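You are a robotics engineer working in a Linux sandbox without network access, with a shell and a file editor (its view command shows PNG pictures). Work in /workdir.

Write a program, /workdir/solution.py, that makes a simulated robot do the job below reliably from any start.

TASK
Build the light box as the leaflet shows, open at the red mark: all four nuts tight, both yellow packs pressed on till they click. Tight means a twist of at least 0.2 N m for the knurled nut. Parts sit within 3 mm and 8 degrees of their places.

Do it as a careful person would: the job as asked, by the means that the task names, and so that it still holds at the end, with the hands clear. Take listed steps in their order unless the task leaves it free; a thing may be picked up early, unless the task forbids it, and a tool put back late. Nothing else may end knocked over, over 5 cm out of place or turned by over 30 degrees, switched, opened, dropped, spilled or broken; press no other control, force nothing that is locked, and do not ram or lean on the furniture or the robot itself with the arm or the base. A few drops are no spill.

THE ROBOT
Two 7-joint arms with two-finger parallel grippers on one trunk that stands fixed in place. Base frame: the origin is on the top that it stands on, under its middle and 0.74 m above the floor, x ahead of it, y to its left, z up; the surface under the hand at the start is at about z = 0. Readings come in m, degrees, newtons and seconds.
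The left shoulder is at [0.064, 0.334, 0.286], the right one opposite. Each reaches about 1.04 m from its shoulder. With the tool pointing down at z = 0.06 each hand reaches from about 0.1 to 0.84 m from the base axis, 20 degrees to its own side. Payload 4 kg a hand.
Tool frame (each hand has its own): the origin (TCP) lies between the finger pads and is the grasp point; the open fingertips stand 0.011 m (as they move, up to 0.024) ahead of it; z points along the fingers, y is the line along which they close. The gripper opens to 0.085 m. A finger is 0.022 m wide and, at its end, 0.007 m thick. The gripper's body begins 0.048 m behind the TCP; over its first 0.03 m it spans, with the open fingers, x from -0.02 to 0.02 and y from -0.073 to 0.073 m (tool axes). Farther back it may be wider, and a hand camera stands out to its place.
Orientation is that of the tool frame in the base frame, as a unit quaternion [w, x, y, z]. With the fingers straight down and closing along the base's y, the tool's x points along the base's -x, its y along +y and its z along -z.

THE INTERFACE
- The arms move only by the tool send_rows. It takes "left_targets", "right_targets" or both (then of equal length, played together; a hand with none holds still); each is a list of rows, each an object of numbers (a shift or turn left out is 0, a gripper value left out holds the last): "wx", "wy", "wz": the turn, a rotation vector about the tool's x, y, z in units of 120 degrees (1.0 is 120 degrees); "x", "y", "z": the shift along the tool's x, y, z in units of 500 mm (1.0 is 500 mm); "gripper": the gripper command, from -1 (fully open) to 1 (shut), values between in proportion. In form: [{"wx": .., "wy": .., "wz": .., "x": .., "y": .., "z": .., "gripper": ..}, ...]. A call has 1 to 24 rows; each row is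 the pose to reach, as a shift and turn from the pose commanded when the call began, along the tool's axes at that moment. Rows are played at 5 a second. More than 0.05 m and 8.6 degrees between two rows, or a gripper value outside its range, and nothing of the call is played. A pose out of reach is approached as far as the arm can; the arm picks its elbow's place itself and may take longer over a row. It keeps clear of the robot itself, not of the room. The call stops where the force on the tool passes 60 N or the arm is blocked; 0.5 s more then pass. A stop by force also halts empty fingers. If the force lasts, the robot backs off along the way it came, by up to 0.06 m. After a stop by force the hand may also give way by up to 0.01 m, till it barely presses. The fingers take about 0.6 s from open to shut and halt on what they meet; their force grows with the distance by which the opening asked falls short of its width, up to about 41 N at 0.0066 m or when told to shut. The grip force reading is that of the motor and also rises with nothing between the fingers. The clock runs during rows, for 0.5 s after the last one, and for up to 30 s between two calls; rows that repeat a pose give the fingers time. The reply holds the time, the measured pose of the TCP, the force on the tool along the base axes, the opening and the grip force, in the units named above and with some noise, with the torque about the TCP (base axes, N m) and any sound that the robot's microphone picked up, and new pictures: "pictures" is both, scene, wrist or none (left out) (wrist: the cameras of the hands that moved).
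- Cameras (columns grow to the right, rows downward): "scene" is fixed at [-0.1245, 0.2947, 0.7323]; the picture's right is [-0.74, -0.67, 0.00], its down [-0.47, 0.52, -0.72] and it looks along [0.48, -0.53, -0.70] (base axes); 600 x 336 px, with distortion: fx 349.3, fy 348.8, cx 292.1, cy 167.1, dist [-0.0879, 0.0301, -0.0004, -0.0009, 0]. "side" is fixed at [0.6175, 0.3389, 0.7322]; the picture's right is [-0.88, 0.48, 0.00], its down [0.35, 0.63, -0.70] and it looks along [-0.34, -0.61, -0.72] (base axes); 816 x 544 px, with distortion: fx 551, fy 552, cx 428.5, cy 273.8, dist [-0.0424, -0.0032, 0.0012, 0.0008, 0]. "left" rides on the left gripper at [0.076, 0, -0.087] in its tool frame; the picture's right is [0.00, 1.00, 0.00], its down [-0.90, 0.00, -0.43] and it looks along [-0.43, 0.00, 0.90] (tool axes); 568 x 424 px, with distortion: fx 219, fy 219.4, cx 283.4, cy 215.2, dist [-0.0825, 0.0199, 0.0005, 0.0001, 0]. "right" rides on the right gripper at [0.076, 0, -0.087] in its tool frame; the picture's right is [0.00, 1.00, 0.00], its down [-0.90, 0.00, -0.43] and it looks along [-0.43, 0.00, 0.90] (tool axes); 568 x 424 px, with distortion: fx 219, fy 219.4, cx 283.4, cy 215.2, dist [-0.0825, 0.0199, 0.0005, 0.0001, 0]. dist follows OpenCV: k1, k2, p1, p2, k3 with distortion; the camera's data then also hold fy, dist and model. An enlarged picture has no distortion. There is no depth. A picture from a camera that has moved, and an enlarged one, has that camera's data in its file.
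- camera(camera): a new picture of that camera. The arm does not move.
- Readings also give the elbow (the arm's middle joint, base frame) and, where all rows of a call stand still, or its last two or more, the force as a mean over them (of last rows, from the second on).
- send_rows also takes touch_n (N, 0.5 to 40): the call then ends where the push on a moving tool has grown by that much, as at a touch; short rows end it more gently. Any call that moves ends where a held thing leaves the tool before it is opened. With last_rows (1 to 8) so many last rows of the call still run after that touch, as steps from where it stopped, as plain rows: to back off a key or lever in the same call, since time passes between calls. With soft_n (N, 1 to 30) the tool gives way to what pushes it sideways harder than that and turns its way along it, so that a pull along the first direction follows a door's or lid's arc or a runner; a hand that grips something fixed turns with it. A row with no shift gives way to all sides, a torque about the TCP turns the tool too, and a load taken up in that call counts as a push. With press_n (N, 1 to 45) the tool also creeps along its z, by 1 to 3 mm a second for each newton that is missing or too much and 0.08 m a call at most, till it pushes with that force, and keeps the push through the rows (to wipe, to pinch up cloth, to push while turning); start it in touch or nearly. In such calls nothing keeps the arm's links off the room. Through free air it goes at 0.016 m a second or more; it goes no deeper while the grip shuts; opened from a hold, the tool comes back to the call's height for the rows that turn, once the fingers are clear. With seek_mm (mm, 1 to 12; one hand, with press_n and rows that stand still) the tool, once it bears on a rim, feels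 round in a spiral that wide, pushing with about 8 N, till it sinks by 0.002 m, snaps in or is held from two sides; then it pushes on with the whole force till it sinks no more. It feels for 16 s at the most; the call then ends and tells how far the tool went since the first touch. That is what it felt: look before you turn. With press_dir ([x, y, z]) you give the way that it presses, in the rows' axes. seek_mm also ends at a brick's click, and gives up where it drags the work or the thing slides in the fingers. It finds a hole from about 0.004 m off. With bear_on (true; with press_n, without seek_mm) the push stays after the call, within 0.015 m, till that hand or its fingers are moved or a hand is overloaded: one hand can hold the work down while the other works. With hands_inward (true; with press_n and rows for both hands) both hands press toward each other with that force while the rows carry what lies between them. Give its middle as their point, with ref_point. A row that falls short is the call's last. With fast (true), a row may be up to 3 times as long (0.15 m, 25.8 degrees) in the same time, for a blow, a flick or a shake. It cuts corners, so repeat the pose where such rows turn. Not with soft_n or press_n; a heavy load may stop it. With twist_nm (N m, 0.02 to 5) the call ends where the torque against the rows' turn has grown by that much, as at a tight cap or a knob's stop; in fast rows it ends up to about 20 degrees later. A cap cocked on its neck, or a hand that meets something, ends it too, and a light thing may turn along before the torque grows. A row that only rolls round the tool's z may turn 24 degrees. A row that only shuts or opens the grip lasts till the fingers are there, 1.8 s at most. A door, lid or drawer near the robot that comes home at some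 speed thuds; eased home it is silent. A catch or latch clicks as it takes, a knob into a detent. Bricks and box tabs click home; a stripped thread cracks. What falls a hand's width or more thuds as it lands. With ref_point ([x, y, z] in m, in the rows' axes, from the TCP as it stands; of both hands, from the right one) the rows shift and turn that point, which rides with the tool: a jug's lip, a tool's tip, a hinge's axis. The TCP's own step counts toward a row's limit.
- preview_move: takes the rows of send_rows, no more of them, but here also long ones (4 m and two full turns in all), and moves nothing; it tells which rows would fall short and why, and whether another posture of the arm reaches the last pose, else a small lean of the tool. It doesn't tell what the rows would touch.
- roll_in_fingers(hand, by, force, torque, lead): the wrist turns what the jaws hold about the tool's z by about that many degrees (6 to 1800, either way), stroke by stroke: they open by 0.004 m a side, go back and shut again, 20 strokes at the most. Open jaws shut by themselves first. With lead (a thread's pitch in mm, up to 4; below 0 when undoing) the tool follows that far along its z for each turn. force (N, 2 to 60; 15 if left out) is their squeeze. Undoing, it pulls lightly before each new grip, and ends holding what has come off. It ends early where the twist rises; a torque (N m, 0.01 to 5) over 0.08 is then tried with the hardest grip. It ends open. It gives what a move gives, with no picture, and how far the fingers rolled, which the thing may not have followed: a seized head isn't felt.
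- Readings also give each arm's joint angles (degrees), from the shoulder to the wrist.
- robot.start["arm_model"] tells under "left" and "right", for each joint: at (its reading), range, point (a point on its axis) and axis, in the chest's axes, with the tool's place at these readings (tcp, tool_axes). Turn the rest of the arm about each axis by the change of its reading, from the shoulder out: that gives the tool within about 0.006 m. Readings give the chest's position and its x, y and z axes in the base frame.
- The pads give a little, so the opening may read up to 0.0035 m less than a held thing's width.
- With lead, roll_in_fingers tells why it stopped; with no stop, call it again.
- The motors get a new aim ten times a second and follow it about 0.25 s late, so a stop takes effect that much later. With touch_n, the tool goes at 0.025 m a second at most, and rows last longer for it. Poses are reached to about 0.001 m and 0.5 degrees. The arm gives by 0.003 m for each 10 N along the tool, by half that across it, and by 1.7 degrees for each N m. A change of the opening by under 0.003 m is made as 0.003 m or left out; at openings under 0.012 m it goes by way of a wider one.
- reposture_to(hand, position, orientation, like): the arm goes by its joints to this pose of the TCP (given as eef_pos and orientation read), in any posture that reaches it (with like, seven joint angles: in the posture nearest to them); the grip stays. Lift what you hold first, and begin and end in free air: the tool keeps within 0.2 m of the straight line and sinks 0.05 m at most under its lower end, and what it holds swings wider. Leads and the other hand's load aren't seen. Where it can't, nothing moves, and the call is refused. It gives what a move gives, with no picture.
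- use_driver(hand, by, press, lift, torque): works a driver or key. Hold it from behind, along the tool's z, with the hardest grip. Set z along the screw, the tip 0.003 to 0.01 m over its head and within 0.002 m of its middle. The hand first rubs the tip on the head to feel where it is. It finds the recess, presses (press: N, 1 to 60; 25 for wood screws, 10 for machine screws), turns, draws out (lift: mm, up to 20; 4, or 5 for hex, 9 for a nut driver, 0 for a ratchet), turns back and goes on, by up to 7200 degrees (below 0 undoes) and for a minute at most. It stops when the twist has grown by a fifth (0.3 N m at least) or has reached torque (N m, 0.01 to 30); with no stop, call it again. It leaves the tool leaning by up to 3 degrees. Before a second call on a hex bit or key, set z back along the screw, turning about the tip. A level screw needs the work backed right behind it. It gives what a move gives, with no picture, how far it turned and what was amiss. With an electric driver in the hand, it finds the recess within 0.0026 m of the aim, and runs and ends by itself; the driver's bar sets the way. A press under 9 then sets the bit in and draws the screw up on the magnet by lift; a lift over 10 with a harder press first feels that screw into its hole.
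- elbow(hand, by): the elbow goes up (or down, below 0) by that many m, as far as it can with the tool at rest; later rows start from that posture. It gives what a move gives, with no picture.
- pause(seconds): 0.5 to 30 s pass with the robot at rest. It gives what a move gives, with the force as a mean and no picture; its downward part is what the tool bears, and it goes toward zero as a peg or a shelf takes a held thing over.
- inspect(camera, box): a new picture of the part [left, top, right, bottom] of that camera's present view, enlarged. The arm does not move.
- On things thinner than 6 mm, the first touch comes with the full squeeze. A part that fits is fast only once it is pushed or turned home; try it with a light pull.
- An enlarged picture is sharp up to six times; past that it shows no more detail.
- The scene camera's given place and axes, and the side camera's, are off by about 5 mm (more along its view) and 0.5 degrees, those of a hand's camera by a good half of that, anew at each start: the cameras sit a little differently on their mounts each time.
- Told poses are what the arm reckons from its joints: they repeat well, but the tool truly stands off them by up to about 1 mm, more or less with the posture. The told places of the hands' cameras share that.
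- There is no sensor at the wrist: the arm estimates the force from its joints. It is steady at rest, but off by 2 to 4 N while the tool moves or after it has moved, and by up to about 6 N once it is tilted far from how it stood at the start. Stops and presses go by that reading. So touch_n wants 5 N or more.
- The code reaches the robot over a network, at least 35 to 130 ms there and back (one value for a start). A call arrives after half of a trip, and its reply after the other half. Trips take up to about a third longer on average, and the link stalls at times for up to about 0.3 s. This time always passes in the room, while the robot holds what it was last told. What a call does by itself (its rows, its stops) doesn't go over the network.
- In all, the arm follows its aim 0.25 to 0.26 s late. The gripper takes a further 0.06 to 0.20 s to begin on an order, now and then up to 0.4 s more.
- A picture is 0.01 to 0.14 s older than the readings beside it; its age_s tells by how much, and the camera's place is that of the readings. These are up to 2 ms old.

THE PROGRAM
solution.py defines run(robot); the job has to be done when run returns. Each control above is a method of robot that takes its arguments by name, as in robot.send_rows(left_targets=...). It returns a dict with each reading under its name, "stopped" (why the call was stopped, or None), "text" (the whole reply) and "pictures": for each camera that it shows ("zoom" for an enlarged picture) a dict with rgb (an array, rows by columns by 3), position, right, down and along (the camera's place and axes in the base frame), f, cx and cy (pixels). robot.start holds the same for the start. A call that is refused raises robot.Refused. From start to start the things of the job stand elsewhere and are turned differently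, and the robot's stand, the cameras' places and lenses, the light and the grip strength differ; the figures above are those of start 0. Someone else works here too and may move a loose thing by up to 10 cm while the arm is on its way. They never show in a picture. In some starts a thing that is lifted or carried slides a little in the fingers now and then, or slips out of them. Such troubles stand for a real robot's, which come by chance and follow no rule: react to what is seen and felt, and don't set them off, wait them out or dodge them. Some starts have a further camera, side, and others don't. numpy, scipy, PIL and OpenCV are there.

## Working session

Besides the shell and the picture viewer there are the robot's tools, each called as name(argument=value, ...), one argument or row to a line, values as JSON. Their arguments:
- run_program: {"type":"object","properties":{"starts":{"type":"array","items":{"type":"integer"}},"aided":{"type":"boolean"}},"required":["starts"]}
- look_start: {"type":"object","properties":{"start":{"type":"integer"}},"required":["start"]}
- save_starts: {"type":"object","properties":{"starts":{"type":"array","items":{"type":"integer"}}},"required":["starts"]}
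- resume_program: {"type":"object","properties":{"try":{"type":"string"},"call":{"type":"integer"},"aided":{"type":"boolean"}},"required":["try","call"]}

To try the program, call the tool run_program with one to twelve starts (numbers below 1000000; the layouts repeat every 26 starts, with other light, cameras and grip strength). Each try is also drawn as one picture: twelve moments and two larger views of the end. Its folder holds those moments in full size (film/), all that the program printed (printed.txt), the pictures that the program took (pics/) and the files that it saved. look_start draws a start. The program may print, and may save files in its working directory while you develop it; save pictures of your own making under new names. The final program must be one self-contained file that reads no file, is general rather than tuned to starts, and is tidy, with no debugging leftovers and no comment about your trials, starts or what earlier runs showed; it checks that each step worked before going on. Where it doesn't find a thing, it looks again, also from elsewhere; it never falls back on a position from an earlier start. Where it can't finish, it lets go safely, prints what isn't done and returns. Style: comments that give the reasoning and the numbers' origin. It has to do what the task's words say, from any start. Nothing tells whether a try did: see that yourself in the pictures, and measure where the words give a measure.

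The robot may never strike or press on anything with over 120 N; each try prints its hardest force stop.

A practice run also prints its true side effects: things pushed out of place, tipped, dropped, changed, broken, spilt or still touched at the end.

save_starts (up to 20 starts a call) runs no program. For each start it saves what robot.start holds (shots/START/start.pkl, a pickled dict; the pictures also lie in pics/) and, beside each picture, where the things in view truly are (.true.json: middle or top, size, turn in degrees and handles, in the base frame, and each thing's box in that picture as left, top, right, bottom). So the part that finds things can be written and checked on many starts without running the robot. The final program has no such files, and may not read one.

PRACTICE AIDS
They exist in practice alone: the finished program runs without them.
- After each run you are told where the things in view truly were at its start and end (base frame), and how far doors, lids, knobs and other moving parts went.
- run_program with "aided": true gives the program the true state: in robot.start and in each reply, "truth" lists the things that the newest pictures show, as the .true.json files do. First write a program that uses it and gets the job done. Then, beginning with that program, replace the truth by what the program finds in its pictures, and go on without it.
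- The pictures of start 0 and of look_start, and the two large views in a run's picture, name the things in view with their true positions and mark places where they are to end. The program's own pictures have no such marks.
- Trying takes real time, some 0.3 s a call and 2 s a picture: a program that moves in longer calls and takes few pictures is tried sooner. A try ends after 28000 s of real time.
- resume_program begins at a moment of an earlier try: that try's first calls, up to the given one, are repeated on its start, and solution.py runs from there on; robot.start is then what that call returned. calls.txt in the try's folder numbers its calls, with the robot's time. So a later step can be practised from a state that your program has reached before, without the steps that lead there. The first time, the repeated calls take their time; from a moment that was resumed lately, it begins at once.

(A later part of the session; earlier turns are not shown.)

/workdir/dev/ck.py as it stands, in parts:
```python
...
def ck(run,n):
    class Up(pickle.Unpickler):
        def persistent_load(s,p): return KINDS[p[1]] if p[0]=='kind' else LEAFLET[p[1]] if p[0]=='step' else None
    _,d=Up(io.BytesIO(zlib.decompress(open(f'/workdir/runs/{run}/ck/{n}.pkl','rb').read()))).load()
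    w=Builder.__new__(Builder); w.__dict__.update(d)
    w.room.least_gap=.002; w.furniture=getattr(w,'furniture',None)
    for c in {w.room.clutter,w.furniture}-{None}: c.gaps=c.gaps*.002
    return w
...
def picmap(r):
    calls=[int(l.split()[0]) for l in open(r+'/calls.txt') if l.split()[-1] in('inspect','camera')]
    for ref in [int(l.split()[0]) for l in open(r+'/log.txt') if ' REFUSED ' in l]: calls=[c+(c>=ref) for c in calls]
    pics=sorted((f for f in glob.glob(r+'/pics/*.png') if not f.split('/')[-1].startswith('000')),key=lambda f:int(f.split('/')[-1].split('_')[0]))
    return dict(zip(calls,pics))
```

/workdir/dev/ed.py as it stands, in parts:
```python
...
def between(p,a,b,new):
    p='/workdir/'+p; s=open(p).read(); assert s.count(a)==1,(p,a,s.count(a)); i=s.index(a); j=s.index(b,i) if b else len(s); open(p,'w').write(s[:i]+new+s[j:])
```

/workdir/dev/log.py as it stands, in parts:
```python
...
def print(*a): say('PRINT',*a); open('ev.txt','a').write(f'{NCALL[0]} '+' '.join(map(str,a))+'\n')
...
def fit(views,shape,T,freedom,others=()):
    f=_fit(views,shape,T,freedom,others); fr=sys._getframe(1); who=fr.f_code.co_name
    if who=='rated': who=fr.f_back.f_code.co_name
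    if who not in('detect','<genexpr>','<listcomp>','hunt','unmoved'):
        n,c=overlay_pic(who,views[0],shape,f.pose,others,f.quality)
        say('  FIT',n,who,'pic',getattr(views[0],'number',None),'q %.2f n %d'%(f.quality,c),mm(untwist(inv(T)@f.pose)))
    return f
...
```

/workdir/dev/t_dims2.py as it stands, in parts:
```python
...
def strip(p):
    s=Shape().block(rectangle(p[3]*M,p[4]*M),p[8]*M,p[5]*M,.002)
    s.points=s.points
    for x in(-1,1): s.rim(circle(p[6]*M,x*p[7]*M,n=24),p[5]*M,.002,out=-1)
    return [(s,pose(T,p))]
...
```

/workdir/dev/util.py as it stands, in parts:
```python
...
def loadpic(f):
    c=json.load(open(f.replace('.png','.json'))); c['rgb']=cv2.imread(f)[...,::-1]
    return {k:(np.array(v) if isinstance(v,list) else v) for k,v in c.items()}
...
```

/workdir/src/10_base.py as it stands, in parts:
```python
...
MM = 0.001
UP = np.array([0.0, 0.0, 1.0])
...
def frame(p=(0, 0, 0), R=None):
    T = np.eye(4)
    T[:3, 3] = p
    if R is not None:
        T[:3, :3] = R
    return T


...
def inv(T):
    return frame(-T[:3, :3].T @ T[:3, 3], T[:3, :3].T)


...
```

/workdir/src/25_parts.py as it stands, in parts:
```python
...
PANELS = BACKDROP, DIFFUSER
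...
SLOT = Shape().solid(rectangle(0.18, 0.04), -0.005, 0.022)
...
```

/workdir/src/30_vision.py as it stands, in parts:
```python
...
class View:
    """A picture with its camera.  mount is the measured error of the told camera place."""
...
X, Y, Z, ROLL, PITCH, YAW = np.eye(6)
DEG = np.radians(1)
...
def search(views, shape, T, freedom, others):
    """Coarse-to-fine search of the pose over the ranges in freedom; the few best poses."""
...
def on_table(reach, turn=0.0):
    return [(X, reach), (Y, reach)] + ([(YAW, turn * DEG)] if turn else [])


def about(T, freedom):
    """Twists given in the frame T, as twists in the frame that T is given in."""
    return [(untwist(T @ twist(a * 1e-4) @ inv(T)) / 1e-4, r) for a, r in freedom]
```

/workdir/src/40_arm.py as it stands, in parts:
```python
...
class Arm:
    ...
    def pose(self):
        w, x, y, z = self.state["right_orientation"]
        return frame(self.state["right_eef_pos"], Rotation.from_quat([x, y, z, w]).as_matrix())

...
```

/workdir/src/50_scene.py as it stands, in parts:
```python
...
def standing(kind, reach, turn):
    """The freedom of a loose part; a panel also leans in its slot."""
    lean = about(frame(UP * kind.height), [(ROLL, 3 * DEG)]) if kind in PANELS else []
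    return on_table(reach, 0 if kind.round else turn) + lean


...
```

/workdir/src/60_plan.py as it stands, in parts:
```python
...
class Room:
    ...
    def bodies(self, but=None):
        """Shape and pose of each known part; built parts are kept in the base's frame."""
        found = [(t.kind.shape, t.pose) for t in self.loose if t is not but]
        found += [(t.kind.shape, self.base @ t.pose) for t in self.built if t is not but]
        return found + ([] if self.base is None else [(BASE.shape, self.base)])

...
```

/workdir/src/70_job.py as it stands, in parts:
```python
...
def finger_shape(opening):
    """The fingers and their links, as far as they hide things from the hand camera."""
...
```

```bash
cd /workdir && cat > /tmp/ps2.py <<'E'
import re,glob,numpy as np
n=0
for f in sorted(glob.glob('runs/0[234]*_start*/log.txt')):
    L=open(f).read().split('\n')
    for i,l in enumerate(L):
        if l.startswith(('LOWER backdrop','LOWER diffuser')):
            n+=1
            j=i-1
            while 'sight' not in L[j]: j-=1
            seq=[]
            for x in L[j:i]:
                m=re.match(r'(\d+) send (\d+) touch_n=(\d+) .* p \S+ \S+ (\S+) F',x)
                if m: seq.append(f"{m[3]}N:{float(m[4]):.0f}{'T' if 'TOUCH' in x or 'touch' in x[30:] else ''}")
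            if 'False' in l or len(seq)>4: print(f.split('/')[1],l[6:45],' '.join(seq[1:]),'|',' '.join(x.strip()[6:] for x in L[i:i+25] if 'SHOWN' in x))
print(n)
E
python /tmp/ps2.py | cut -c1-170; grep -h SHOWN runs/0[34]*/log.txt | cut -c1-60 | tr '\n' ';' | sed 's/  SHOWN TRUE-EST//g'
```

```text
022_start0 backdrop True (0.1 -0.1 0.1) 8N:232 5N:223 8N:151 8N:118 | 
022_start0 diffuser True (0.0 0.2 -0.0) 8N:231 5N:222 8N:151 8N:118 | 
022_start0 diffuser True (0.2 0.3 0.1) 8N:232 5N:223 8N:152 8N:118 | 
023_start0 backdrop True (-0.2 0.1 -0.2) 8N:232 5N:223 8N:152 8N:118 | 
023_start0 diffuser True (0.2 -0.1 -0.2) 8N:233 5N:224 8N:152 8N:118 | 
023_start0 diffuser True (-0.2 -0.3 -0.7) 8N:232 5N:223 8N:152 8N:117 | 
023_start10 backdrop True (0.2 0.3 -0.2) 8N:234 5N:225 8N:153 8N:120 | 
023_start10 diffuser True (-0.2 0.8 0.9) 8N:232 5N:223 8N:152 8N:119 | 
023_start10 diffuser True (-0.7 0.3 -0.2) 8N:233 5N:224 8N:152 8N:119 | 
023_start12 backdrop True (0.4 0.2 1.1) 8N:234 5N:224 8N:153 8N:121 | 
023_start12 diffuser True (0.3 -0.3 -0.4) 8N:232 5N:223 8N:152 8N:118 | 
023_start12 diffuser True (0.1 0.4 0.2) 8N:232 5N:222 8N:152 8N:118 | 
023_start13 backdrop True (0.5 0.2 -0.2) 8N:232 5N:223 8N:152 8N:118 | 
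023_start13 diffuser True (0.7 0.2 2.7) 8N:233 5N:224 8N:153 8N:122 | 
023_start13 diffuser True (0.1 0.3 -0.1) 8N:232 5N:223 8N:151 8N:118 | 
023_start2 backdrop True (0.5 0.0 -0.2) 8N:232 5N:223 8N:151 8N:118 | 
023_start2 diffuser True (0.4 0.1 -0.2) 8N:231 5N:222 8N:151 8N:117 | 
023_start2 diffuser True (0.7 0.0 -0.1) 8N:232 5N:223 8N:152 8N:118 | 
023_start3 backdrop False (2.0 8.1 118.2) 8N:232 5N:222 8N:214 12N:208 16N:166 | 
023_start3 backdrop True (1.7 2.9 27.7) 8N:232 5N:223 8N:186 12N:145 | 
023_start3 diffuser True (0.1 0.3 0.0) 8N:231 5N:223 8N:151 8N:118 | 
023_start3 diffuser True (-0.2 -0.0 6.5) 8N:232 5N:223 8N:152 8N:125 | 
023_start5 backdrop True (0.9 0.2 2.1) 8N:233 5N:224 8N:153 8N:121 | 
023_start5 diffuser True (0.3 0.4 3.0) 8N:234 5N:225 8N:154 8N:123 | 
023_start5 diffuser True (0.2 0.5 0.1) 8N:233 5N:224 8N:153 8N:119 | 
023_start9 backdrop True (0.6 0.1 -0.2) 8N:237 5N:228 8N:156 8N:123 | 
023_start9 diffuser True (0.5 0.1 0.1) 8N:232 5N:223 8N:151 8N:118 | 
023_start9 diffuser True (0.4 0.4 -0.3) 8N:232 5N:224 8N:152 8N:119 | 
025_start10 backdrop True (0.6 0.0 -0.4) 8N:218 5N:210 8N:138 8N:104 | 
025_start10 diffuser True (0.1 -0.2 -0.1) 8N:217 5N:209 8N:138 8N:104 | 
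025_start10 diffuser True (-0.1 -0.0 -0.1) 8N:219 5N:210 8N:138 8N:105 | 
025_start2 backdrop True (0.6 -0.4 -0.3) 8N:218 5N:210 8N:138 8N:104 | 
025_start2 diffuser True (0.1 0.4 -0.0) 8N:218 5N:210 8N:138 8N:104 | 
025_start2 diffuser True (0.3 0.2 -0.2) 8N:218 5N:209 8N:138 8N:104 | 
025_start4 backdrop True (0.4 0.3 -0.0) 8N:218 5N:210 8N:138 8N:105 | 
025_start4 diffuser True (0.1 -0.0 0.2) 8N:217 5N:209 8N:137 8N:104 | 
025_start4 diffuser True (0.3 0.1 -0.1) 8N:218 5N:209 8N:138 8N:104 | 
025_start6 backdrop True (0.4 0.3 -0.0) 8N:219 5N:210 8N:138 8N:105 | 
025_start6 diffuser True (0.7 0.2 0.3) 8N:218 5N:209 8N:138 8N:105 | 
025_start6 diffuser True (0.2 0.2 0.1) 8N:217 5N:208 8N:137 8N:104 | 
025_start9 backdrop False (0.2 -0.5 118.3) 8N:218 5N:214 | 
025_start9 backdrop True (0.0 -0.9 -2.3) 8N:228 5N:219 8N:148 8N:111 | 
025_start9 diffuser False (-0.2 -0.1 117.8) 8N:239 5N:235 | 
025_start9 diffuser False (0.2 -0.3 118.1) 8N:238 5N:235 | 
025_start9 diffuser False (-0.6 0.7 118.7) 8N:238 5N:235 8N:238 5N:234 | 
025_start9 diffuser False (1.0 -0.6 118.5) 8N:238 5N:235 8N:238 5N:234 8N:239 5N:235 | 
025_start9 diffuser False (-0.8 0.3 117.9) 8N:238 5N:235 8N:238 5N:234 8N:239 5N:235 8N:239 5N:235 | 
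025_start9 diffuser False (-1.0 -0.6 118.2) 8N:238 5N:235 8N:238 5N:234 8N:239 5N:235 8N:239 5N:235 8N:238 5N:236 | 
025_start9 diffuser False (-1.2 -1.4 116.8) 8N:238 5N:235 8N:238 5N:234 8N:239 5N:235 8N:239 5N:235 8N:238 5N:236 8N:238 5N:236 | 
025_start9 diffuser False (-1.2 1.2 118.4) 8N:238 5N:235 8N:238 5N:234 8N:239 5N:235 8N:239 5N:235 8N:238 5N:236 8N:238 5N:236 8N:237 5N:235 | 
031_start11 backdrop True (-0.1 -1.8 -1.5) 8N:232 5N:224 8N:153 8N:117 | 
031_start11 diffuser True (0.4 0.2 4.0) 8N:221 5N:212 8N:140 8N:111 | 
031_start11 diffuser False (0.1 -0.5 118.7) 8N:220 5N:214 | TRUE-EST (0.2 0.4 1.5) tilt 0
031_start11 diffuser True (-0.1 -0.4 -1.5) 8N:221 5N:212 8N:140 8N:106 | 
031_start14 backdrop True (0.8 0.2 -0.2) 8N:220 5N:211 8N:139 8N:106 | 
031_start14 diffuser True (0.7 0.2 -0.3) 8N:220 5N:210 8N:140 8N:106 | 
031_start14 diffuser True (-0.1 0.3 -0.4) 8N:220 5N:211 8N:140 8N:106 | 
031_start15 backdrop True (0.6 -0.4 0.2) 8N:223 5N:213 8N:142 8N:109 | 
031_start5 backdrop True (0.2 0.4 0.0) 8N:221 5N:212 8N:140 8N:107 | 
031_start5 diffuser True (0.2 0.5 -0.1) 8N:220 5N:212 8N:140 8N:107 | 
031_start5 diffuser True (0.1 0.5 0.1) 8N:220 5N:211 8N:140 8N:107 | 
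031_start7 backdrop True (0.3 0.2 -0.3) 8N:219 5N:210 8N:139 8N:105 | 
031_start7 diffuser True (0.2 -0.0 -0.0) 8N:219 5N:211 8N:140 8N:106 | 
031_start7 diffuser True (0.4 -0.1 0.2) 8N:219 5N:210 8N:139 8N:106 | 
032_start19 backdrop False (0.3 0.3 118.4) 8N:221 5N:216 | TRUE-EST (0.3 -0.3 1.3) tilt 6
032_start19 backdrop True (0.1 0.3 -1.4) 8N:222 5N:213 8N:142 8N:107 | 
032_start19 diffuser True (0.6 0.5 0.7) 8N:227 5N:219 8N:147 8N:114 | 
032_start19 diffuser True (0.1 0.3 -0.5) 8N:220 5N:211 8N:139 8N:106 | 
034_start12 backdrop True (0.5 0.4 0.3) 8N:220 5N:211 8N:140 8N:106 | 
034_start12 diffuser True (0.7 0.3 -0.7) 8N:220 5N:211 8N:139 8N:105 | 
034_start12 diffuser True (0.2 0.2 -0.3) 8N:220 5N:210 8N:140 8N:106 | 
034_start13 backdrop False (0.7 -0.4 122.7) 8N:230 | TRUE-EST (-1.0 0.3 1.8) tilt 2
034_start13 backdrop True (-0.4 0.5 -1.5) 8N:238 5N:230 8N:158 8N:123 | 
034_start13 diffuser True (0.6 0.4 -0.4) 8N:220 5N:211 8N:139 8N:106 | 
034_start13 diffuser True (-0.2 0.0 3.7) 8N:220 5N:211 8N:140 8N:110 | 
034_start16 backdrop False (0.6 0.2 117.8) 8N:222 5N:218 | TRUE-EST (-0.1 0.6 0.3) tilt 15
034_start16 backdrop False (-0.1 0.1 117.6) 8N:225 5N:219 | TRUE-EST (-0.7 -0.0 -1.6) tilt 9
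034_start16 backdrop True (0.1 0.8 1.1) 8N:228 5N:219 8N:148 8N:116 | 
034_start16 diffuser True (0.6 0.1 5.8) 8N:222 5N:213 8N:141 8N:113 | 
034_start16 diffuser True (-0.4 0.8 -0.6) 8N:222 5N:213 8N:142 8N:107 | 
034_start17 backdrop True (0.6 0.4 0.3) 8N:220 5N:212 8N:140 8N:107 | 
034_start17 diffuser True (0.3 0.2 -0.2) 8N:219 5N:210 8N:139 8N:105 | 
034_start17 diffuser True (0.4 0.5 0.0) 8N:221 5N:212 8N:140 8N:107 | 
034_start18 backdrop True (-0.4 -0.9 17.5) 8N:222 5N:214 8N:142 8N:126 | 
034_start18 diffuser True (0.3 0.6 0.1) 8N:220 5N:211 8N:140 8N:106 | 
034_start18 diffuser True (0.3 1.0 0.9) 8N:223 5N:214 8N:143 8N:110 | 
034_start19 backdrop True (-0.3 0.6 -1.7) 8N:222 5N:214 8N:142 8N:107 | 
034_start19 diffuser True (-0.3 0.5 -0.0) 8N:221 5N:212 8N:141 8N:107 | 
034_start19 diffuser True (-0.3 0.3 0.0) 8N:220 5N:211 8N:140 8N:106 | 
034_start20 backdrop True (0.2 -0.1 -0.1) 8N:220 5N:210 8N:139 8N:106 | 
034_start20 diffuser True (-0.1 0.1 0.0) 8N:219 5N:211 8N:138 8N:106 | 
034_start20 diffuser True (-0.5 0.4 0.6) 8N:220 5N:211 8N:140 8N:107 | 
034_start21 backdrop True (0.5 -0.1 -0.0) 8N:220 5N:211 8N:139 8N:106 | 
034_start21 diffuser True (0.4 0.1 -0.1) 8N:220 5N:211 8N:139 8N:106 | 
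034_start21 diffuser True (-0.1 0.3 -0.3) 8N:220 5N:211 8N:140 8N:106 | 
034_start22 backdrop True (0.5 0.2 0.0) 8N:220 5N:212 8N:141 8N:107 | 
034_start22 diffuser True (0.3 0.2 -1.1) 8N:222 5N:213 8N:141 8N:107 | 
034_start22 diffuser True (0.5 0.6 0.0) 8N:221 5N:212 8N:141 8N:107 | 
034_start23 backdrop True (0.5 0.4 0.1) 8N:222 5N:213 8N:141 8N:107 | 
034_start23 diffuser True (0.0 0.2 -0.0) 8N:227 5N:219 8N:147 8N:114 | 
034_start23 diffuser True (0.5 0.5 -0.2) 8N:221 5N:212 8N:141 8N:107 | 
034_start24 backdrop True (0.3 0.1 -0.2) 8N:220 5N:212 8N:139 8N:106 | 
034_start24 diffuser True (0.4 0.3 0.9) 8N:219 5N:210 8N:138 8N:106 | 
034_start24 diffuser True (0.1 -0.1 -0.9) 8N:221 5N:212 8N:140 8N:106 | 
034_start25 backdrop True (0.5 -0.1 0.2) 8N:220 5N:211 8N:140 8N:106 | 
034_start25 diffuser True (0.1 -0.5 -0.4) 8N:220 5N:211 8N:140 8N:106 | 
034_start25 diffuser True (0.6 -0.0 -0.2) 8N:220 5N:211 8N:139 8N:106 | 
036_start0 backdrop True (0.6 -0.4 -0.0) 8N:220 5N:211 8N:139 8N:106 | 
036_start0 diffuser True (0.5 -0.1 -0.3) 8N:220 5N:212 8N:140 8N:106 | 
036_start0 diffuser True (-0.1 -0.3 -0.2) 8N:220 5N:212 8N:140 8N:106 | 
036_start1 backdrop True (0.4 0.2 0.2) 8N:220 5N:212 8N:140 8N:107 | 
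036_start1 diffuser True (0.2 0.1 -0.2) 8N:221 5N:212 8N:141 8N:106 | 
036_start1 diffuser True (0.1 0.1 6.7) 8N:220 5N:211 8N:140 8N:113 | 
036_start11 backdrop True (0.2 -0.6 -0.1) 8N:220 5N:211 8N:139 8N:106 | 
036_start11 diffuser True (0.5 0.0 -0.8) 8N:220 5N:212 8N:140 8N:106 | 
036_start11 diffuser True (-0.1 -0.1 -0.3) 8N:220 5N:211 8N:139 8N:106 | 
036_start2 backdrop True (-0.2 0.0 1.0) 8N:219 5N:210 8N:138 8N:106 | 
036_start2 diffuser True (0.7 0.2 -0.1) 8N:219 5N:211 8N:140 8N:106 | 
036_start2 diffuser True (0.2 -0.0 -0.4) 8N:220 5N:210 8N:139 8N:105 | 
036_start3 backdrop True (0.4 0.2 0.2) 8N:220 5N:211 8N:139 8N:106 | 
036_start3 diffuser True (-0.2 0.0 -0.7) 8N:257 5N:248 8N:177 8N:142 | 
036_start3 diffuser True (0.4 -0.0 0.1) 8N:219 5N:211 8N:139 8N:106 | 
036_start4 backdrop False (0.1 -0.2 118.2) 8N:220 5N:220 | TRUE-EST (-0.4 0.3 -3.5) tilt 4
036_start4 backdrop True (0.2 -0.3 3.2) 8N:220 5N:212 8N:140 8N:110 | 
036_start4 diffuser True (0.4 -0.1 -0.8) 8N:220 5N:211 8N:140 8N:106 | 
036_start4 diffuser True (0.1 0.1 3.7) 8N:216 5N:207 8N:136 8N:106 | 
036_start5 backdrop True (0.0 0.2 0.4) 8N:221 5N:212 8N:140 8N:107 | 
036_start5 diffuser True (0.3 -0.4 -0.3) 8N:221 5N:213 8N:141 8N:107 | 
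036_start5 diffuser True (0.8 0.2 0.0) 8N:221 5N:212 8N:140 8N:107 | 
036_start6 backdrop False (0.3 -0.1 118.5) 8N:220 5N:214 | TRUE-EST (0.2 -0.4 -0.0) tilt 0
036_start6 backdrop True (0.6 -0.4 -0.1) 8N:220 5N:211 8N:139 8N:106 | 
036_start6 diffuser True (0.3 0.0 0.1) 8N:220 5N:211 8N:139 8N:106 | 
036_start6 diffuser True (0.2 0.3 -0.2) 8N:219 5N:211 8N:139 8N:106 | 
036_start7 backdrop True (0.5 0.2 -0.0) 8N:220 5N:211 8N:139 8N:106 | 
036_start7 diffuser True (0.3 0.7 0.4) 8N:219 5N:210 8N:139 8N:106 | 
036_start7 diffuser True (0.3 0.4 -0.1) 8N:219 5N:210 8N:139 8N:106 | 
036_start8 backdrop True (0.2 -0.0 0.1) 8N:220 5N:211 8N:139 8N:106 | 
036_start8 diffuser True (0.4 0.4 -0.3) 8N:219 5N:211 8N:139 8N:105 | 
036_start8 diffuser True (0.4 0.1 0.0) 8N:220 5N:212 8N:140 8N:107 | 
036_start9 backdrop True (0.8 0.1 0.1) 8N:220 5N:212 8N:140 8N:107 | 
036_start9 diffuser True (-0.1 -0.3 1.6) 8N:218 5N:209 8N:138 8N:106 | 
036_start9 diffuser True (0.0 0.5 -0.0) 8N:221 5N:212 8N:140 8N:107 | 
037_start12 backdrop True (0.4 0.5 0.2) 8N:220 5N:210 8N:140 8N:106 | 
037_start12 diffuser True (0.1 -0.3 6.1) 8N:220 5N:211 8N:140 8N:112 | 
037_start12 diffuser True (0.2 0.3 -0.9) 8N:221 5N:211 8N:140 8N:106 | 
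037_start13 backdrop True (0.2 0.6 4.9) 8N:217 5N:208 8N:139 8N:108 | 
037_start13 diffuser True (0.1 0.3 0.2) 8N:220 5N:211 8N:139 8N:106 | 
037_start13 diffuser True (0.2 0.4 -0.3) 8N:220 5N:211 8N:140 8N:106 | 
037_start15 backdrop True (0.4 0.2 -0.2) 8N:221 5N:212 8N:140 8N:107 | 
037_start15 diffuser True (0.6 -0.3 2.4) 8N:218 5N:209 8N:138 8N:107 | 
037_start15 diffuser True (-0.4 0.2 -2.1) 8N:224 5N:215 8N:144 8N:107 | 
037_start16 backdrop True (0.0 0.2 0.2) 8N:222 5N:214 8N:142 8N:109 | 
037_start16 diffuser True (0.5 0.2 0.4) 8N:220 5N:211 8N:140 8N:107 | 
037_start16 diffuser True (0.6 0.3 0.2) 8N:221 5N:212 8N:140 8N:107 | 
037_start17 backdrop True (0.5 -0.6 0.4) 8N:221 5N:212 8N:141 8N:108 | 
037_start17 diffuser True (-0.1 -0.0 -0.2) 8N:219 5N:210 8N:140 8N:105 | 
037_start17 diffuser True (0.2 0.2 -0.2) 8N:221 5N:211 8N:140 8N:107 | 
037_start18 backdrop True (0.2 -0.2 0.0) 8N:222 5N:213 8N:141 8N:108 | 
037_start18 diffuser True (0.2 0.1 0.2) 8N:220 5N:211 8N:140 8N:106 | 
037_start18 diffuser True (0.0 0.5 -0.1) 8N:220 5N:211 8N:140 8N:106 | 
037_start19 backdrop True (0.3 0.9 0.2) 8N:221 5N:212 8N:141 8N:107 | 
037_start19 diffuser True (-0.0 0.5 0.0) 8N:220 5N:211 8N:140 8N:106 | 
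037_start19 diffuser True (0.5 0.5 -0.3) 8N:220 5N:211 8N:140 8N:106 | 
037_start20 backdrop True (0.7 -0.1 -0.0) 8N:219 5N:210 8N:139 8N:105 | 
037_start20 diffuser True (0.3 0.3 0.1) 8N:220 5N:210 8N:140 8N:106 | 
037_start20 diffuser True (0.2 -0.5 0.1) 8N:220 5N:211 8N:139 8N:106 | 
037_start21 backdrop False (0.3 -0.0 118.0) 8N:220 5N:215 | TRUE-EST (0.2 1.0 1.8) tilt 0
037_start21 backdrop False (2.7 6.1 118.2) 8N:221 5N:215 8N:200 12N:181 16N:176 | TRUE-EST (7.6 0.8 13.5) tilt 21
037_start21 backdrop False (1.2 2.8 117.8) 8N:222 5N:213 8N:175 12N:166 16N:166 | TRUE-EST (8.5 0.4 15.9) tilt 27
037_start21 backdrop False (0.4 -0.7 117.5) 8N:221 5N:212 8N:188 12N:188 16N:187 | TRUE-EST (8.6 0.3 16.7) tilt 31
037_start21 backdrop False (2.2 -2.8 117.6) 8N:221 5N:212 8N:164 12N:164 16N:164 | TRUE-EST (9.5 0.6 16.7) tilt 31
037_start21 backdrop False (0.1 -0.9 117.9) 8N:221 5N:212 8N:185 12N:163 16N:162 | TRUE-EST (9.1 0.9 13.8) tilt 28
037_start21 backdrop False (1.5 -2.2 117.8) 8N:221 5N:213 8N:182 12N:166 16N:166 | TRUE-EST (9.4 0.7 13.8) tilt 29
037_start21 backdrop False (0.7 -0.4 117.5) 8N:221 5N:213 8N:166 12N:166 16N:166 | 
037_start21 backdrop False (-0.1 -0.1 118.1) 8N:220 5N:217 | TRUE-EST (-0.1 0.6 1.5) tilt 8
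037_start21 backdrop True (-0.0 0.1 -1.7) 8N:225 5N:216 8N:144 8N:109 | 
037_start21 diffuser True (0.5 -0.2 0.2) 8N:220 5N:211 8N:140 8N:106 | 
037_start21 diffuser True (0.6 -0.0 0.4) 8N:240 5N:231 8N:159 8N:126 | 
037_start23 backdrop True (0.5 -0.1 -1.1) 8N:223 5N:214 8N:143 8N:108 | 
037_start23 diffuser True (0.2 0.3 -0.5) 8N:220 5N:211 8N:140 8N:106 | 
037_start23 diffuser True (-0.2 0.3 -1.0) 8N:221 5N:212 8N:140 8N:106 | 
037_start25 backdrop True (0.6 -0.1 0.1) 8N:220 5N:211 8N:139 8N:106 | 
037_start25 diffuser True (0.4 -0.2 -0.1) 8N:219 5N:210 8N:139 8N:106 | 
037_start25 diffuser True (0.3 0.1 -0.2) 8N:219 5N:210 8N:140 8N:106 | 
040_start0 backdrop True (0.1 0.3 -0.4) 8N:220 5N:211 8N:140 8N:106 | 
040_start0 diffuser True (0.4 0.6 -0.1) 8N:220 5N:211 8N:140 8N:106 | 
040_start0 diffuser True (0.2 0.3 -0.2) 8N:221 5N:212 8N:141 8N:107 | 
040_start10 backdrop True (-0.1 0.5 -0.3) 8N:222 5N:213 8N:142 8N:108 | 
040_start10 diffuser True (0.1 0.4 -0.2) 8N:220 5N:212 8N:141 8N:107 | 
040_start10 diffuser True (-0.4 0.6 -0.1) 8N:221 5N:212 8N:140 8N:107 | 
040_start12 backdrop True (0.3 -0.2 0.1) 8N:220 5N:211 8N:139 8N:106 | 
040_start12 diffuser True (0.4 0.2 0.4) 8N:239 5N:230 8N:160 8N:126 | 
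040_start12 diffuser True (-0.3 -0.1 -0.3) 8N:220 5N:211 8N:140 8N:106 | 
040_start15 backdrop True (0.7 0.5 6.5) 8N:221 5N:212 8N:141 8N:114 | 
040_start15 diffuser True (0.7 0.8 0.3) 8N:220 5N:212 8N:140 8N:107 | 
040_start15 diffuser True (0.4 0.1 -0.1) 8N:222 5N:213 8N:141 8N:108 | 
040_start16 backdrop False (-0.4 -0.2 117.8) 8N:222 5N:217 | TRUE-EST (0.1 -0.2 -1.2) tilt 16
040_start16 backdrop True (0.2 0.4 1.1) 8N:223 5N:213 8N:142 8N:110 | 
040_start16 diffuser True (0.5 0.2 0.0) 8N:221 5N:212 8N:141 8N:107 | 
040_start16 diffuser True (0.4 0.5 -0.1) 8N:222 5N:214 8N:142 8N:108 | 
040_start2 backdrop True (-0.1 0.4 -0.4) 8N:220 5N:211 8N:140 8N:106 | 
040_start2 diffuser True (-0.3 -0.1 0.3) 8N:220 5N:212 8N:140 8N:107 | 
040_start2 diffuser True (0.2 -0.0 -0.1) 8N:244 5N:235 8N:164 8N:130 | 
040_start21 backdrop True (-0.3 0.2 0.2) 8N:219 5N:210 8N:138 8N:106 | 
040_start21 diffuser True (0.1 -0.0 0.0) 8N:220 5N:211 8N:139 8N:106 | 
040_start21 diffuser True (0.0 0.8 -0.1) 8N:220 5N:211 8N:140 8N:107 | 
040_start22 backdrop True (0.5 0.2 0.1) 8N:221 5N:213 8N:140 8N:108 | 
040_start22 diffuser True (-0.2 -0.1 -2.4) 8N:228 5N:219 8N:148 8N:112 | 
040_start22 diffuser True (0.4 0.1 2.5) 8N:222 5N:213 8N:141 8N:110 | 
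040_start23 backdrop False (0.2 0.0 118.0) 8N:224 5N:217 8N:217 12N:217 16N:216 | TRUE-EST (1.3 0.4 -2.3) tilt 8
040_start23 backdrop True (0.5 0.4 2.9) 8N:221 5N:212 8N:141 8N:110 | 
040_start23 diffuser True (0.3 0.1 0.9) 8N:221 5N:212 8N:141 8N:108 | 
040_start23 diffuser True (0.2 0.5 0.3) 8N:220 5N:211 8N:140 8N:107 | 
040_start4 backdrop False (0.0 -0.2 118.1) 8N:233 5N:233 | TRUE-EST (-0.1 0.2 7.7) tilt 0
040_start4 backdrop False (0.1 0.2 118.6) 8N:245 5N:236 8N:233 12N:232 16N:230 | TRUE-EST (-0.6 0.4 3.8) tilt 3
040_start4 backdrop False (0.6 0.3 118.4) 8N:241 5N:233 8N:233 12N:233 16N:233 | 
040_start4 backdrop True (0.2 -0.2 -2.3) 8N:240 5N:231 8N:160 8N:124 | 
040_start4 diffuser True (0.2 0.7 2.9) 8N:217 5N:208 8N:137 8N:106 | 
040_start4 diffuser True (0.5 0.1 3.6) 8N:216 5N:207 8N:136 8N:106 | 
040_start6 backdrop True (0.7 0.3 -0.2) 8N:220 5N:212 8N:140 8N:106 | 
040_start6 diffuser True (0.4 0.3 0.2) 8N:219 5N:211 8N:139 8N:106 | 
040_start6 diffuser True (-0.1 0.3 -0.0) 8N:220 5N:211 8N:140 8N:106 | 
040_start8 backdrop True (0.3 0.1 -0.9) 8N:221 5N:213 8N:141 8N:107 | 
040_start8 diffuser True (0.6 0.1 0.1) 8N:219 5N:211 8N:139 8N:106 | 
040_start8 diffuser True (0.5 0.6 -0.7) 8N:220 5N:211 8N:140 8N:106 | 
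041_start1 backdrop True (-0.1 1.2 3.5) 8N:220 5N:211 8N:140 8N:109 | 
041_start1 diffuser True (0.1 0.5 0.2) 8N:220 5N:211 8N:140 8N:106 | 
041_start1 diffuser True (0.3 0.4 -0.1) 8N:220 5N:211 8N:140 8N:106 | 
041_start11 backdrop True (-0.1 0.2 0.1) 8N:220 5N:212 8N:140 8N:107 | 
041_start11 diffuser True (-0.2 0.3 -0.7) 8N:221 5N:212 8N:141 8N:106 | 
041_start11 diffuser True (-0.2 0.0 -0.8) 8N:220 5N:212 8N:140 8N:106 | 
041_start13 backdrop True (0.4 0.3 -0.5) 8N:220 5N:212 8N:140 8N:106 | 
041_start13 diffuser False (-0.3 0.5 118.3) 8N:220 5N:215 | TRUE-EST (-0.5 0.7 -0.1) tilt 3
041_start13 diffuser True (0.2 0.3 0.6) 8N:221 5N:212 8N:141 8N:108 | 
041_start13 diffuser True (0.1 0.1 0.7) 8N:219 5N:210 8N:139 8N:106 | 
041_start14 backdrop False (0.2 0.2 118.0) 8N:220 5N:215 | TRUE-EST (-0.3 -0.2 3.5) tilt 4
041_start14 backdrop True (-0.0 0.1 -2.4) 8N:226 5N:217 8N:145 8N:110 | 
041_start14 diffuser True (-0.2 -0.1 -1.2) 8N:248 5N:240 8N:168 8N:133 | 
041_start14 diffuser True (0.2 0.2 0.1) 8N:220 5N:211 8N:139 8N:106 | 
041_start15 backdrop True (0.8 0.4 0.2) 8N:222 5N:213 8N:142 8N:108 | 
041_start15 diffuser True (0.3 0.4 -0.2) 8N:221 5N:213 8N:142 8N:108 | 
041_start15 diffuser True (0.4 0.4 3.2) 8N:221 5N:212 8N:141 8N:110 | 
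041_start17 backdrop True (0.2 0.2 0.1) 8N:221 5N:212 8N:140 8N:107 | 
041_start17 diffuser True (0.6 0.3 -0.0) 8N:221 5N:212 8N:140 8N:107 | 
041_start17 diffuser True (0.3 0.6 0.0) 8N:219 5N:211 8N:140 8N:106 | 
041_start18 backdrop True (0.3 0.5 -0.0) 8N:220 5N:211 8N:140 8N:106 | 
041_start18 diffuser True (0.6 -0.3 -0.4) 8N:220 5N:211 8N:140 8N:106 | 
041_start18 diffuser True (0.9 0.3 -0.3) 8N:220 5N:211 8N:140 8N:106 | 
041_start24 backdrop True (0.5 -0.1 0.2) 8N:220 5N:210 8N:139 8N:106 | 
041_start24 diffuser True (0.8 0.1 1.4) 8N:219 5N:210 8N:138 8N:106 | 
041_start24 diffuser True (0.2 -0.1 -0.6) 8N:221 5N:212 8N:140 8N:106 | 
041_start3 backdrop True (0.2 0.2 -0.2) 8N:219 5N:211 8N:140 8N:106 | 
041_start3 diffuser True (-0.1 0.1 -0.2) 8N:219 5N:211 8N:139 8N:106 | 
041_start3 diffuser True (0.2 0.2 0.1) 8N:220 5N:210 8N:140 8N:106 | 
041_start5 backdrop True (0.3 0.7 -1.6) 8N:222 5N:213 8N:141 8N:106 | 
041_start5 diffuser True (0.3 0.4 -0.4) 8N:220 5N:211 8N:140 8N:106 | 
041_start5 diffuser True (0.5 -0.1 -0.2) 8N:221 5N:212 8N:140 8N:107 | 
041_start7 backdrop True (0.4 -0.1 0.2) 8N:219 5N:210 8N:139 8N:106 | 
041_start7 diffuser True (0.4 0.6 0.2) 8N:219 5N:211 8N:139 8N:106 | 
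041_start7 diffuser True (0.2 0.3 0.2) 8N:220 5N:211 8N:140 8N:106 | 
041_start9 backdrop True (0.5 0.3 0.1) 8N:220 5N:212 8N:140 8N:107 | 
041_start9 diffuser True (0.2 0.1 0.1) 8N:221 5N:211 8N:140 8N:106 | 
041_start9 diffuser True (0.5 0.2 0.5) 8N:219 5N:211 8N:138 8N:106 | 
045_start38 backdrop False (-0.2 0.3 119.1) 8N:250 5N:241 | TRUE-EST (0.6 -0.0 -3.4) tilt 2
045_start38 backdrop True (0.4 -0.9 3.8) 8N:245 5N:236 8N:165 8N:135 | 
045_start38 diffuser False (0.1 0.1 117.7) 8N:220 5N:220 | TRUE-EST (0.6 -0.3 -1.0) tilt 0
045_start38 diffuser True (-0.0 -0.0 0.7) 8N:222 5N:213 8N:142 8N:110 | 
045_start38 diffuser True (0.6 -0.0 0.1) 8N:220 5N:210 8N:139 8N:106 | 
045_start39 backdrop True (0.3 -0.3 -0.2) 8N:220 5N:211 8N:139 8N:106 | 
045_start39 diffuser True (-0.2 0.0 -0.1) 8N:220 5N:211 8N:139 8N:106 | 
045_start39 diffuser True (0.2 0.5 -0.4) 8N:220 5N:211 8N:139 8N:106 | 
045_start40 backdrop True (0.6 -0.1 -0.2) 8N:219 5N:210 8N:139 8N:105 | 
045_start40 diffuser True (0.6 0.1 1.8) 8N:240 5N:231 8N:160 8N:128 | 
045_start40 diffuser True (0.6 -0.1 -0.4) 8N:219 5N:211 8N:139 8N:105 | 
045_start41 backdrop True (0.4 0.3 0.2) 8N:222 5N:213 8N:141 8N:108 | 
045_start41 diffuser True (-0.1 -0.4 0.3) 8N:221 5N:213 8N:141 8N:108 | 
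045_start41 diffuser True (-0.2 0.2 0.8) 8N:220 5N:211 8N:140 8N:107 | 
045_start42 backdrop True (0.3 -0.2 -0.2) 8N:223 5N:215 8N:143 8N:110 | 
045_start42 diffuser True (0.4 -0.1 22.9) 8N:223 5N:213 8N:142 8N:132 | 
045_start42 diffuser True (0.5 0.0 0.3) 8N:220 5N:211 8N:140 8N:107 | 
045_start43 backdrop False (4.1 -5.9 118.6) 8N:222 5N:212 8N:205 12N:199 16N:152 | TRUE-EST (18.0 0.5 24.9) tilt 30
045_start43 backdrop False (0.1 0.8 117.7) 8N:221 5N:212 8N:179 12N:150 16N:150 | TRUE-EST (16.5 1.4 25.4) tilt 34
045_start43 backdrop False (0.5 -0.2 117.6) 8N:218 5N:210 8N:149 12N:149 16N:149 | TRUE-EST (19.6 0.9 31.6) tilt 34
045_start43 backdrop True (2.3 -2.2 4.3) 8N:222 5N:213 8N:147 12N:112 | 
045_start44 backdrop True (0.2 0.0 -0.2) 8N:220 5N:212 8N:140 8N:106 | 
045_start44 diffuser True (-0.3 0.6 0.0) 8N:221 5N:211 8N:140 8N:107 | 
045_start44 diffuser True (-0.3 0.3 -1.2) 8N:221 5N:212 8N:140 8N:106 | 
045_start45 backdrop True (0.2 0.0 -1.9) 8N:226 5N:217 8N:146 8N:110 | 
045_start45 diffuser True (-0.3 0.5 0.1) 8N:220 5N:212 8N:140 8N:106 | 
045_start45 diffuser True (-0.1 0.4 -0.3) 8N:220 5N:211 8N:140 8N:106 | 
045_start46 backdrop True (0.4 -0.1 -1.4) 8N:225 5N:216 8N:145 8N:110 | 
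045_start46 diffuser True (0.8 -0.0 0.3) 8N:246 5N:237 8N:166 8N:132 | 
045_start46 diffuser True (0.4 0.8 5.2) 8N:242 5N:233 8N:161 8N:133 | 
045_start47 backdrop True (0.7 -0.4 -0.4) 8N:219 5N:211 8N:139 8N:105 | 
045_start47 diffuser True (0.6 -0.2 -0.2) 8N:220 5N:211 8N:139 8N:106 | 
045_start47 diffuser True (0.3 0.4 -0.0) 8N:220 5N:211 8N:139 8N:106 | 
045_start48 backdrop True (0.1 -1.5 2.9) 8N:221 5N:212 8N:141 8N:110 | 
045_start48 diffuser True (0.5 0.2 0.2) 8N:220 5N:211 8N:140 8N:107 | 
045_start48 diffuser True (0.1 0.0 2.7) 8N:221 5N:212 8N:140 8N:110 | 
045_start49 backdrop True (0.8 0.5 0.1) 8N:220 5N:211 8N:140 8N:107 | 
045_start49 diffuser True (0.6 0.4 -1.1) 8N:222 5N:212 8N:142 8N:107 | 
045_start49 diffuser True (0.3 0.8 0.1) 8N:220 5N:211 8N:140 8N:106 | 
302
 (0.6 -0.2 -1.4) tilt 3; (-0.2 0.2 0.4) tilt 0; (0.2 0.4 1.5) tilt 0; (0.3 -0.4 -1.1) tilt 6; (0.3 -0.3 1.3) tilt 6; (0.3 -0.7 -0.6) tilt 0; (-1.0 0.3 1.8) tilt 2; (-0.1 0.6 0.3) tilt 15; (-0.7 -0.0 -1.6) tilt 9; (-1.0 -0.2 -1.2) tilt 3;  SHOWN; (0.0 -0.2 1.0) tilt 6; (0.6 -0.1 0.3) tilt 0; (0.0 0.5 -1.6) tilt 0; (-0.1 0.2 0.8) tilt 0; (-0.1 0.5 -3.8) tilt 5; (-0.4 0.3 -3.5) tilt 4; (-0.1 0.6 -4.2) tilt 0; (0.2 -0.4 -0.0) tilt 0; (-0.1 0.5 -2.9) tilt 0; (0.1 -0.0 -2.8) tilt 6; (0.2 1.0 1.8) tilt 0; (7.6 0.8 13.5) tilt 21; (8.5 0.4 15.9) tilt 27; (8.6 0.3 16.7) tilt 31; (9.5 0.6 16.7) tilt 31; (9.1 0.9 13.8) tilt 28; (9.4 0.7 13.8) tilt 29; (-0.1 0.6 1.5) tilt 8; (0.3 0.5 -0.0) tilt 0; (0.3 0.1 -0.3) tilt 0; (0.1 -0.2 -1.2) tilt 16; (-0.3 -0.4 0.2) tilt 0; (-0.5 -0.0 4.9) tilt 3; (1.3 0.4 -2.3) tilt 8; (-0.4 0.9 -4.6) tilt 0; (-0.1 0.2 7.7) tilt 0; (-0.6 0.4 3.8) tilt 3;  SHOWN; (-0.2 -0.0 -2.8) tilt 0; (-0.5 0.3 -3.9) tilt 0; (-0.5 0.7 -0.1) tilt 3; (-0.5 -0.3 0.3) tilt 0; (-0.3 -0.2 3.5) tilt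 4; (-1.0 -0.6 1.7) tilt 0; (0.6 -0.4 0.8) tilt 2; (0.6 -0.0 -3.4) tilt 2; (0.6 -0.3 -1.0) tilt 0; (-0.2 -0.5 0.2) tilt 0; (-0.1 0.1 -0.4) tilt 0; (0.1 -0.5 0.1) tilt 14; (6.0 -1.0 -21.6) tilt 12; (18.0 0.5 24.9) tilt 30; (16.5 1.4 25.4) tilt 34; (19.6 0.9 31.6) tilt 34; (-0.5 -1.0 1.5) tilt 0; (0.2 0.1 5.1) tilt 6; (-0.6 -0.3 3.0) tilt 4; (0.3 -0.1 0.2) tilt 0; (-0.1 -0.2 0.6) tilt 0; (0.1 0.8 1.3) tilt 6;
```

```bash
cd /workdir && cat dev/ck.py dev/ed.py; ls runs/045_start43/pics | head -5; ls runs | cut -d_ -f1 | uniq -c | tr '\n' ' '; df -h . | tail -1
```

```text
exec(open('/workdir/dev/util.py').read()); exec(src()); exec(open('/workdir/dev/log.py').read().replace("def say(*a): open('log.txt','a').write(","def say(*a): sys.stdout.write("))
print=_print; fit=_fit
def ck(run,n):
    class Up(pickle.Unpickler):
        def persistent_load(s,p): return KINDS[p[1]] if p[0]=='kind' else LEAFLET[p[1]] if p[0]=='step' else None
    _,d=Up(io.BytesIO(zlib.decompress(open(f'/workdir/runs/{run}/ck/{n}.pkl','rb').read()))).load()
    w=Builder.__new__(Builder); w.__dict__.update(d)
    w.room.least_gap=.002; w.furniture=getattr(w,'furniture',None)
    for c in {w.room.clutter,w.furniture}-{None}: c.gaps=c.gaps*.002
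    return w
def heights(w):
    h=(w.room.clutter.gaps<=0).sum(2); im=cv2.applyColorMap(np.uint8(h*4),cv2.COLORMAP_TURBO); im[h==0]=0
    return cv2.resize(im[::-1,::-1],None,fx=3,fy=3,interpolation=0)
def views_of(f):
    d,op=pickle.load(open(f,'rb')); vs=[]
    for x in d:
        v=View.__new__(View); v.__dict__.update(x); v.rgb=np.float32(v.rgb); v._slopes={}; v.blockers=[(finger_shape(op if isinstance(op,float) else op[0]),x['hand'])]; vs.append(v)
    return vs,op
def exam(f):
    vs,(op,wood,kn,pose,bodies,truth)=views_of(f)
    return vs,wood,Thing(KINDS[kn],pose),[(KINDS[k].shape,T) for k,T in bodies],truth
def picmap(r):
    calls=[int(l.split()[0]) for l in open(r+'/calls.txt') if l.split()[-1] in('inspect','camera')]
    for ref in [int(l.split()[0]) for l in open(r+'/log.txt') if ' REFUSED ' in l]: calls=[c+(c>=ref) for c in calls]
    pics=sorted((f for f in glob.glob(r+'/pics/*.png') if not f.split('/')[-1].startswith('000')),key=lambda f:int(f.split('/')[-1].split('_')[0]))
    return dict(zip(calls,pics))
def sub(p,a,b):
    p='/workdir/'+p; s=open(p).read(); assert s.count(a)==1,(p,a,s.count(a)); open(p,'w').write(s.replace(a,b))
def between(p,a,b,new):
    p='/workdir/'+p; s=open(p).read(); assert s.count(a)==1,(p,a,s.count(a)); i=s.index(a); j=s.index(b,i) if b else len(s); open(p,'w').write(s[:i]+new+s[j:])
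000_left.json
000_left.png
000_right.json
000_right.png
000_scene.json
      1 002       1 004       1 005       1 006       1 007       8 008       1 009       1 010       1 011       1 012       1 013       1 014       1 015       1 016       1 017       1 018       1 019       1 020      12 021       2 022       8 023       6 024       8 025      10 026       1 027       1 028       1 029       4 030       6 031       6 032      12 033      12 034       4 035      12 036      12 037       1 038       1 039      12 040      12 041       1 042       1 043       1 044      12 045 /dev/vda        252G   12G   70G  15% /
```

```bash
cd /workdir && export OMP_NUM_THREADS=1 && cat > dev/t_panel.py <<'E'
exec(open('/workdir/dev/ck.py').read()); say=lambda *a:None
import re
res=[]
for r in sorted(sum((glob.glob(f'runs/{n}_start*') for n in sys.argv[1:]),[])):
    L=open(r+'/log.txt').read().split('\n'); pm=picmap(r)
    for i,l in enumerate(L):
        if not l.startswith(('TAKE backdrop ','TAKE diffuser ')): continue
        c=int([x for x in L[:i] if x.startswith('CHECKPOINT')][-1].split()[1]); w=ck(r[5:],c)
        p=np.array([float(v) for v in re.search(r'\[(.*?)°',l)[1].split()])
        t=min((t for t in w.room.loose if t.kind in PANELS),key=lambda t:np.linalg.norm(t.pose[:3,3]-p[:3]/1e3))
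        ms=[x for x in L[i:i+25] if ' measure ' in x][:1]
        if not ms: continue
        n=int(re.search(r'pic (\d+)',ms[0])[1]); ns=sorted(k for k in pm if k>=n)[:2]
        vs=[View(loadpic(pm[k]),w.mount) for k in ns]
        for v in vs: v.blockers=[(finger_shape(.023),v.told@inv(w.camera))]
        o=w.room.bodies(t)+[(SLOT,t.pose)]; lean=about(frame(UP*t.kind.height),[(ROLL,3*DEG)])
        old=fit(vs,t.kind.shape,t.pose,on_table(8*MM,5)+lean,o); out=[]
        for dx in (0,.018,-.018):
            f=fit(vs,t.kind.shape,t.pose@frame((dx,0,0)),standing(t.kind,8*MM,5),o)
            out+=[f.quality,(inv(old.pose)@f.pose)[0,3]*1e3]
        res.append([old.quality]+out)
        if max(abs(np.array(out[1::2])))>.8 or min(out[::2])<old.quality-.1: print(r[5:],t.kind.name,np.round(res[-1],2))
print(len(res),np.mean(res,0)[[0,1,3,5]])
E
python - <<'E'
exec(open('/workdir/dev/ed.py').read())
between('src/50_scene.py','def standing(','def askew','''def standing(kind, reach, turn):
    """The freedom of a loose part.  A panel also leans in its slot, and its long
    edges fit anywhere along it, so that way it has to be sought much farther."""
    if kind in PANELS:
        return [(X, 4 * reach), (Y, reach), (YAW, turn * DEG)] + about(frame(UP * kind.height), [(ROLL, 3 * DEG)])
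    return on_table(reach, 0 if kind.round else turn)


''')
E
(python dev/t_panel.py 045 040 > /tmp/a.txt 2>&1 &  python dev/t_panel.py 041 037 > /tmp/b.txt 2>&1; wait); cat /tmp/a.txt /tmp/b.txt | tail -50
```

```text
040_start0 backdrop [ 0.64  0.64 -0.    0.56  9.5   0.67  0.23]
040_start10 diffuser [ 0.84  0.84 -0.    0.69  0.65  0.74  0.  ]
040_start12 backdrop [ 0.92  0.92  0.01  0.8  -7.93  0.92 -8.13]
040_start16 diffuser [ 0.85  0.85  0.    0.71  0.78  0.86 -0.01]
040_start21 backdrop [ 0.91  0.9  -0.02  0.62  1.6   0.88  0.18]
040_start22 backdrop [ 0.94  0.94  0.    0.81 -1.15  0.81 -1.15]
040_start23 diffuser [0.27 0.27 0.01 0.28 0.28 0.26 1.26]
040_start4 backdrop [ 0.83  0.83 -0.    0.7  -0.9   0.92  0.02]
040_start8 backdrop [0.92 0.93 0.   0.8  1.93 0.93 0.05]
045_start39 backdrop [0.89 0.93 0.26 0.92 0.26 0.72 1.85]
045_start40 backdrop [ 0.8   0.8  -0.    0.71 -6.64  0.86  0.49]
045_start43 backdrop [ 0.67  0.92 15.16  0.92 15.15  0.75 13.13]
045_start44 backdrop [ 0.91  0.91  0.    0.9   0.02  0.82 -1.28]
045_start48 backdrop [ 0.96  0.96 -0.    0.96  0.    0.83 -0.67]
045_start49 backdrop [0.88 0.89 0.1  0.87 0.2  0.88 0.89]
71 [0.87 0.87 0.85 0.85]
037_start12 backdrop [ 0.96  0.96  0.38  0.81  2.43  0.95 -0.05]
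037_start13 backdrop [ 0.75  0.95  4.58  0.91 14.48  0.86  6.64]
037_start17 backdrop [ 0.96  0.96  0.    0.96  0.    0.79 -1.51]
037_start20 backdrop [ 0.82  0.83 -0.01  0.64  1.95  0.83 -0.  ]
037_start21 backdrop [0.87 0.87 0.   0.62 3.68 0.89 0.34]
037_start21 backdrop [ 0.96  0.96  0.    0.82 -0.89  0.82 -1.97]
037_start23 diffuser [0.26 0.25 0.   0.28 0.91 0.27 0.05]
041_start1 backdrop [ 0.93  0.94 -0.03  0.95 -0.04  0.84  1.26]
041_start11 backdrop [ 0.89  0.89 -0.    0.76  9.41  0.85  0.3 ]
041_start17 backdrop [ 0.79  0.97  1.78  0.97  1.79  0.79 -0.01]
041_start18 backdrop [ 0.91  0.91  0.    0.8  -0.99  0.8  -0.99]
041_start24 backdrop [ 0.89  0.89 -0.    0.86  0.43  0.86  0.82]
041_start3 diffuser [ 0.83  0.83 -0.    0.64 -7.24  0.87  0.06]
041_start3 diffuser [ 0.89  0.89  0.    0.78 -0.11  0.89 -0.01]
041_start5 backdrop [ 0.71  0.7  -0.    0.59 -1.15  0.56 -1.16]
041_start7 backdrop [0.96 0.96 0.15 0.79 8.45 0.96 0.15]
041_start7 diffuser [ 0.95  0.95 -0.    0.95 -0.    0.71  0.56]
71 [0.87 0.88 0.85 0.86]
```

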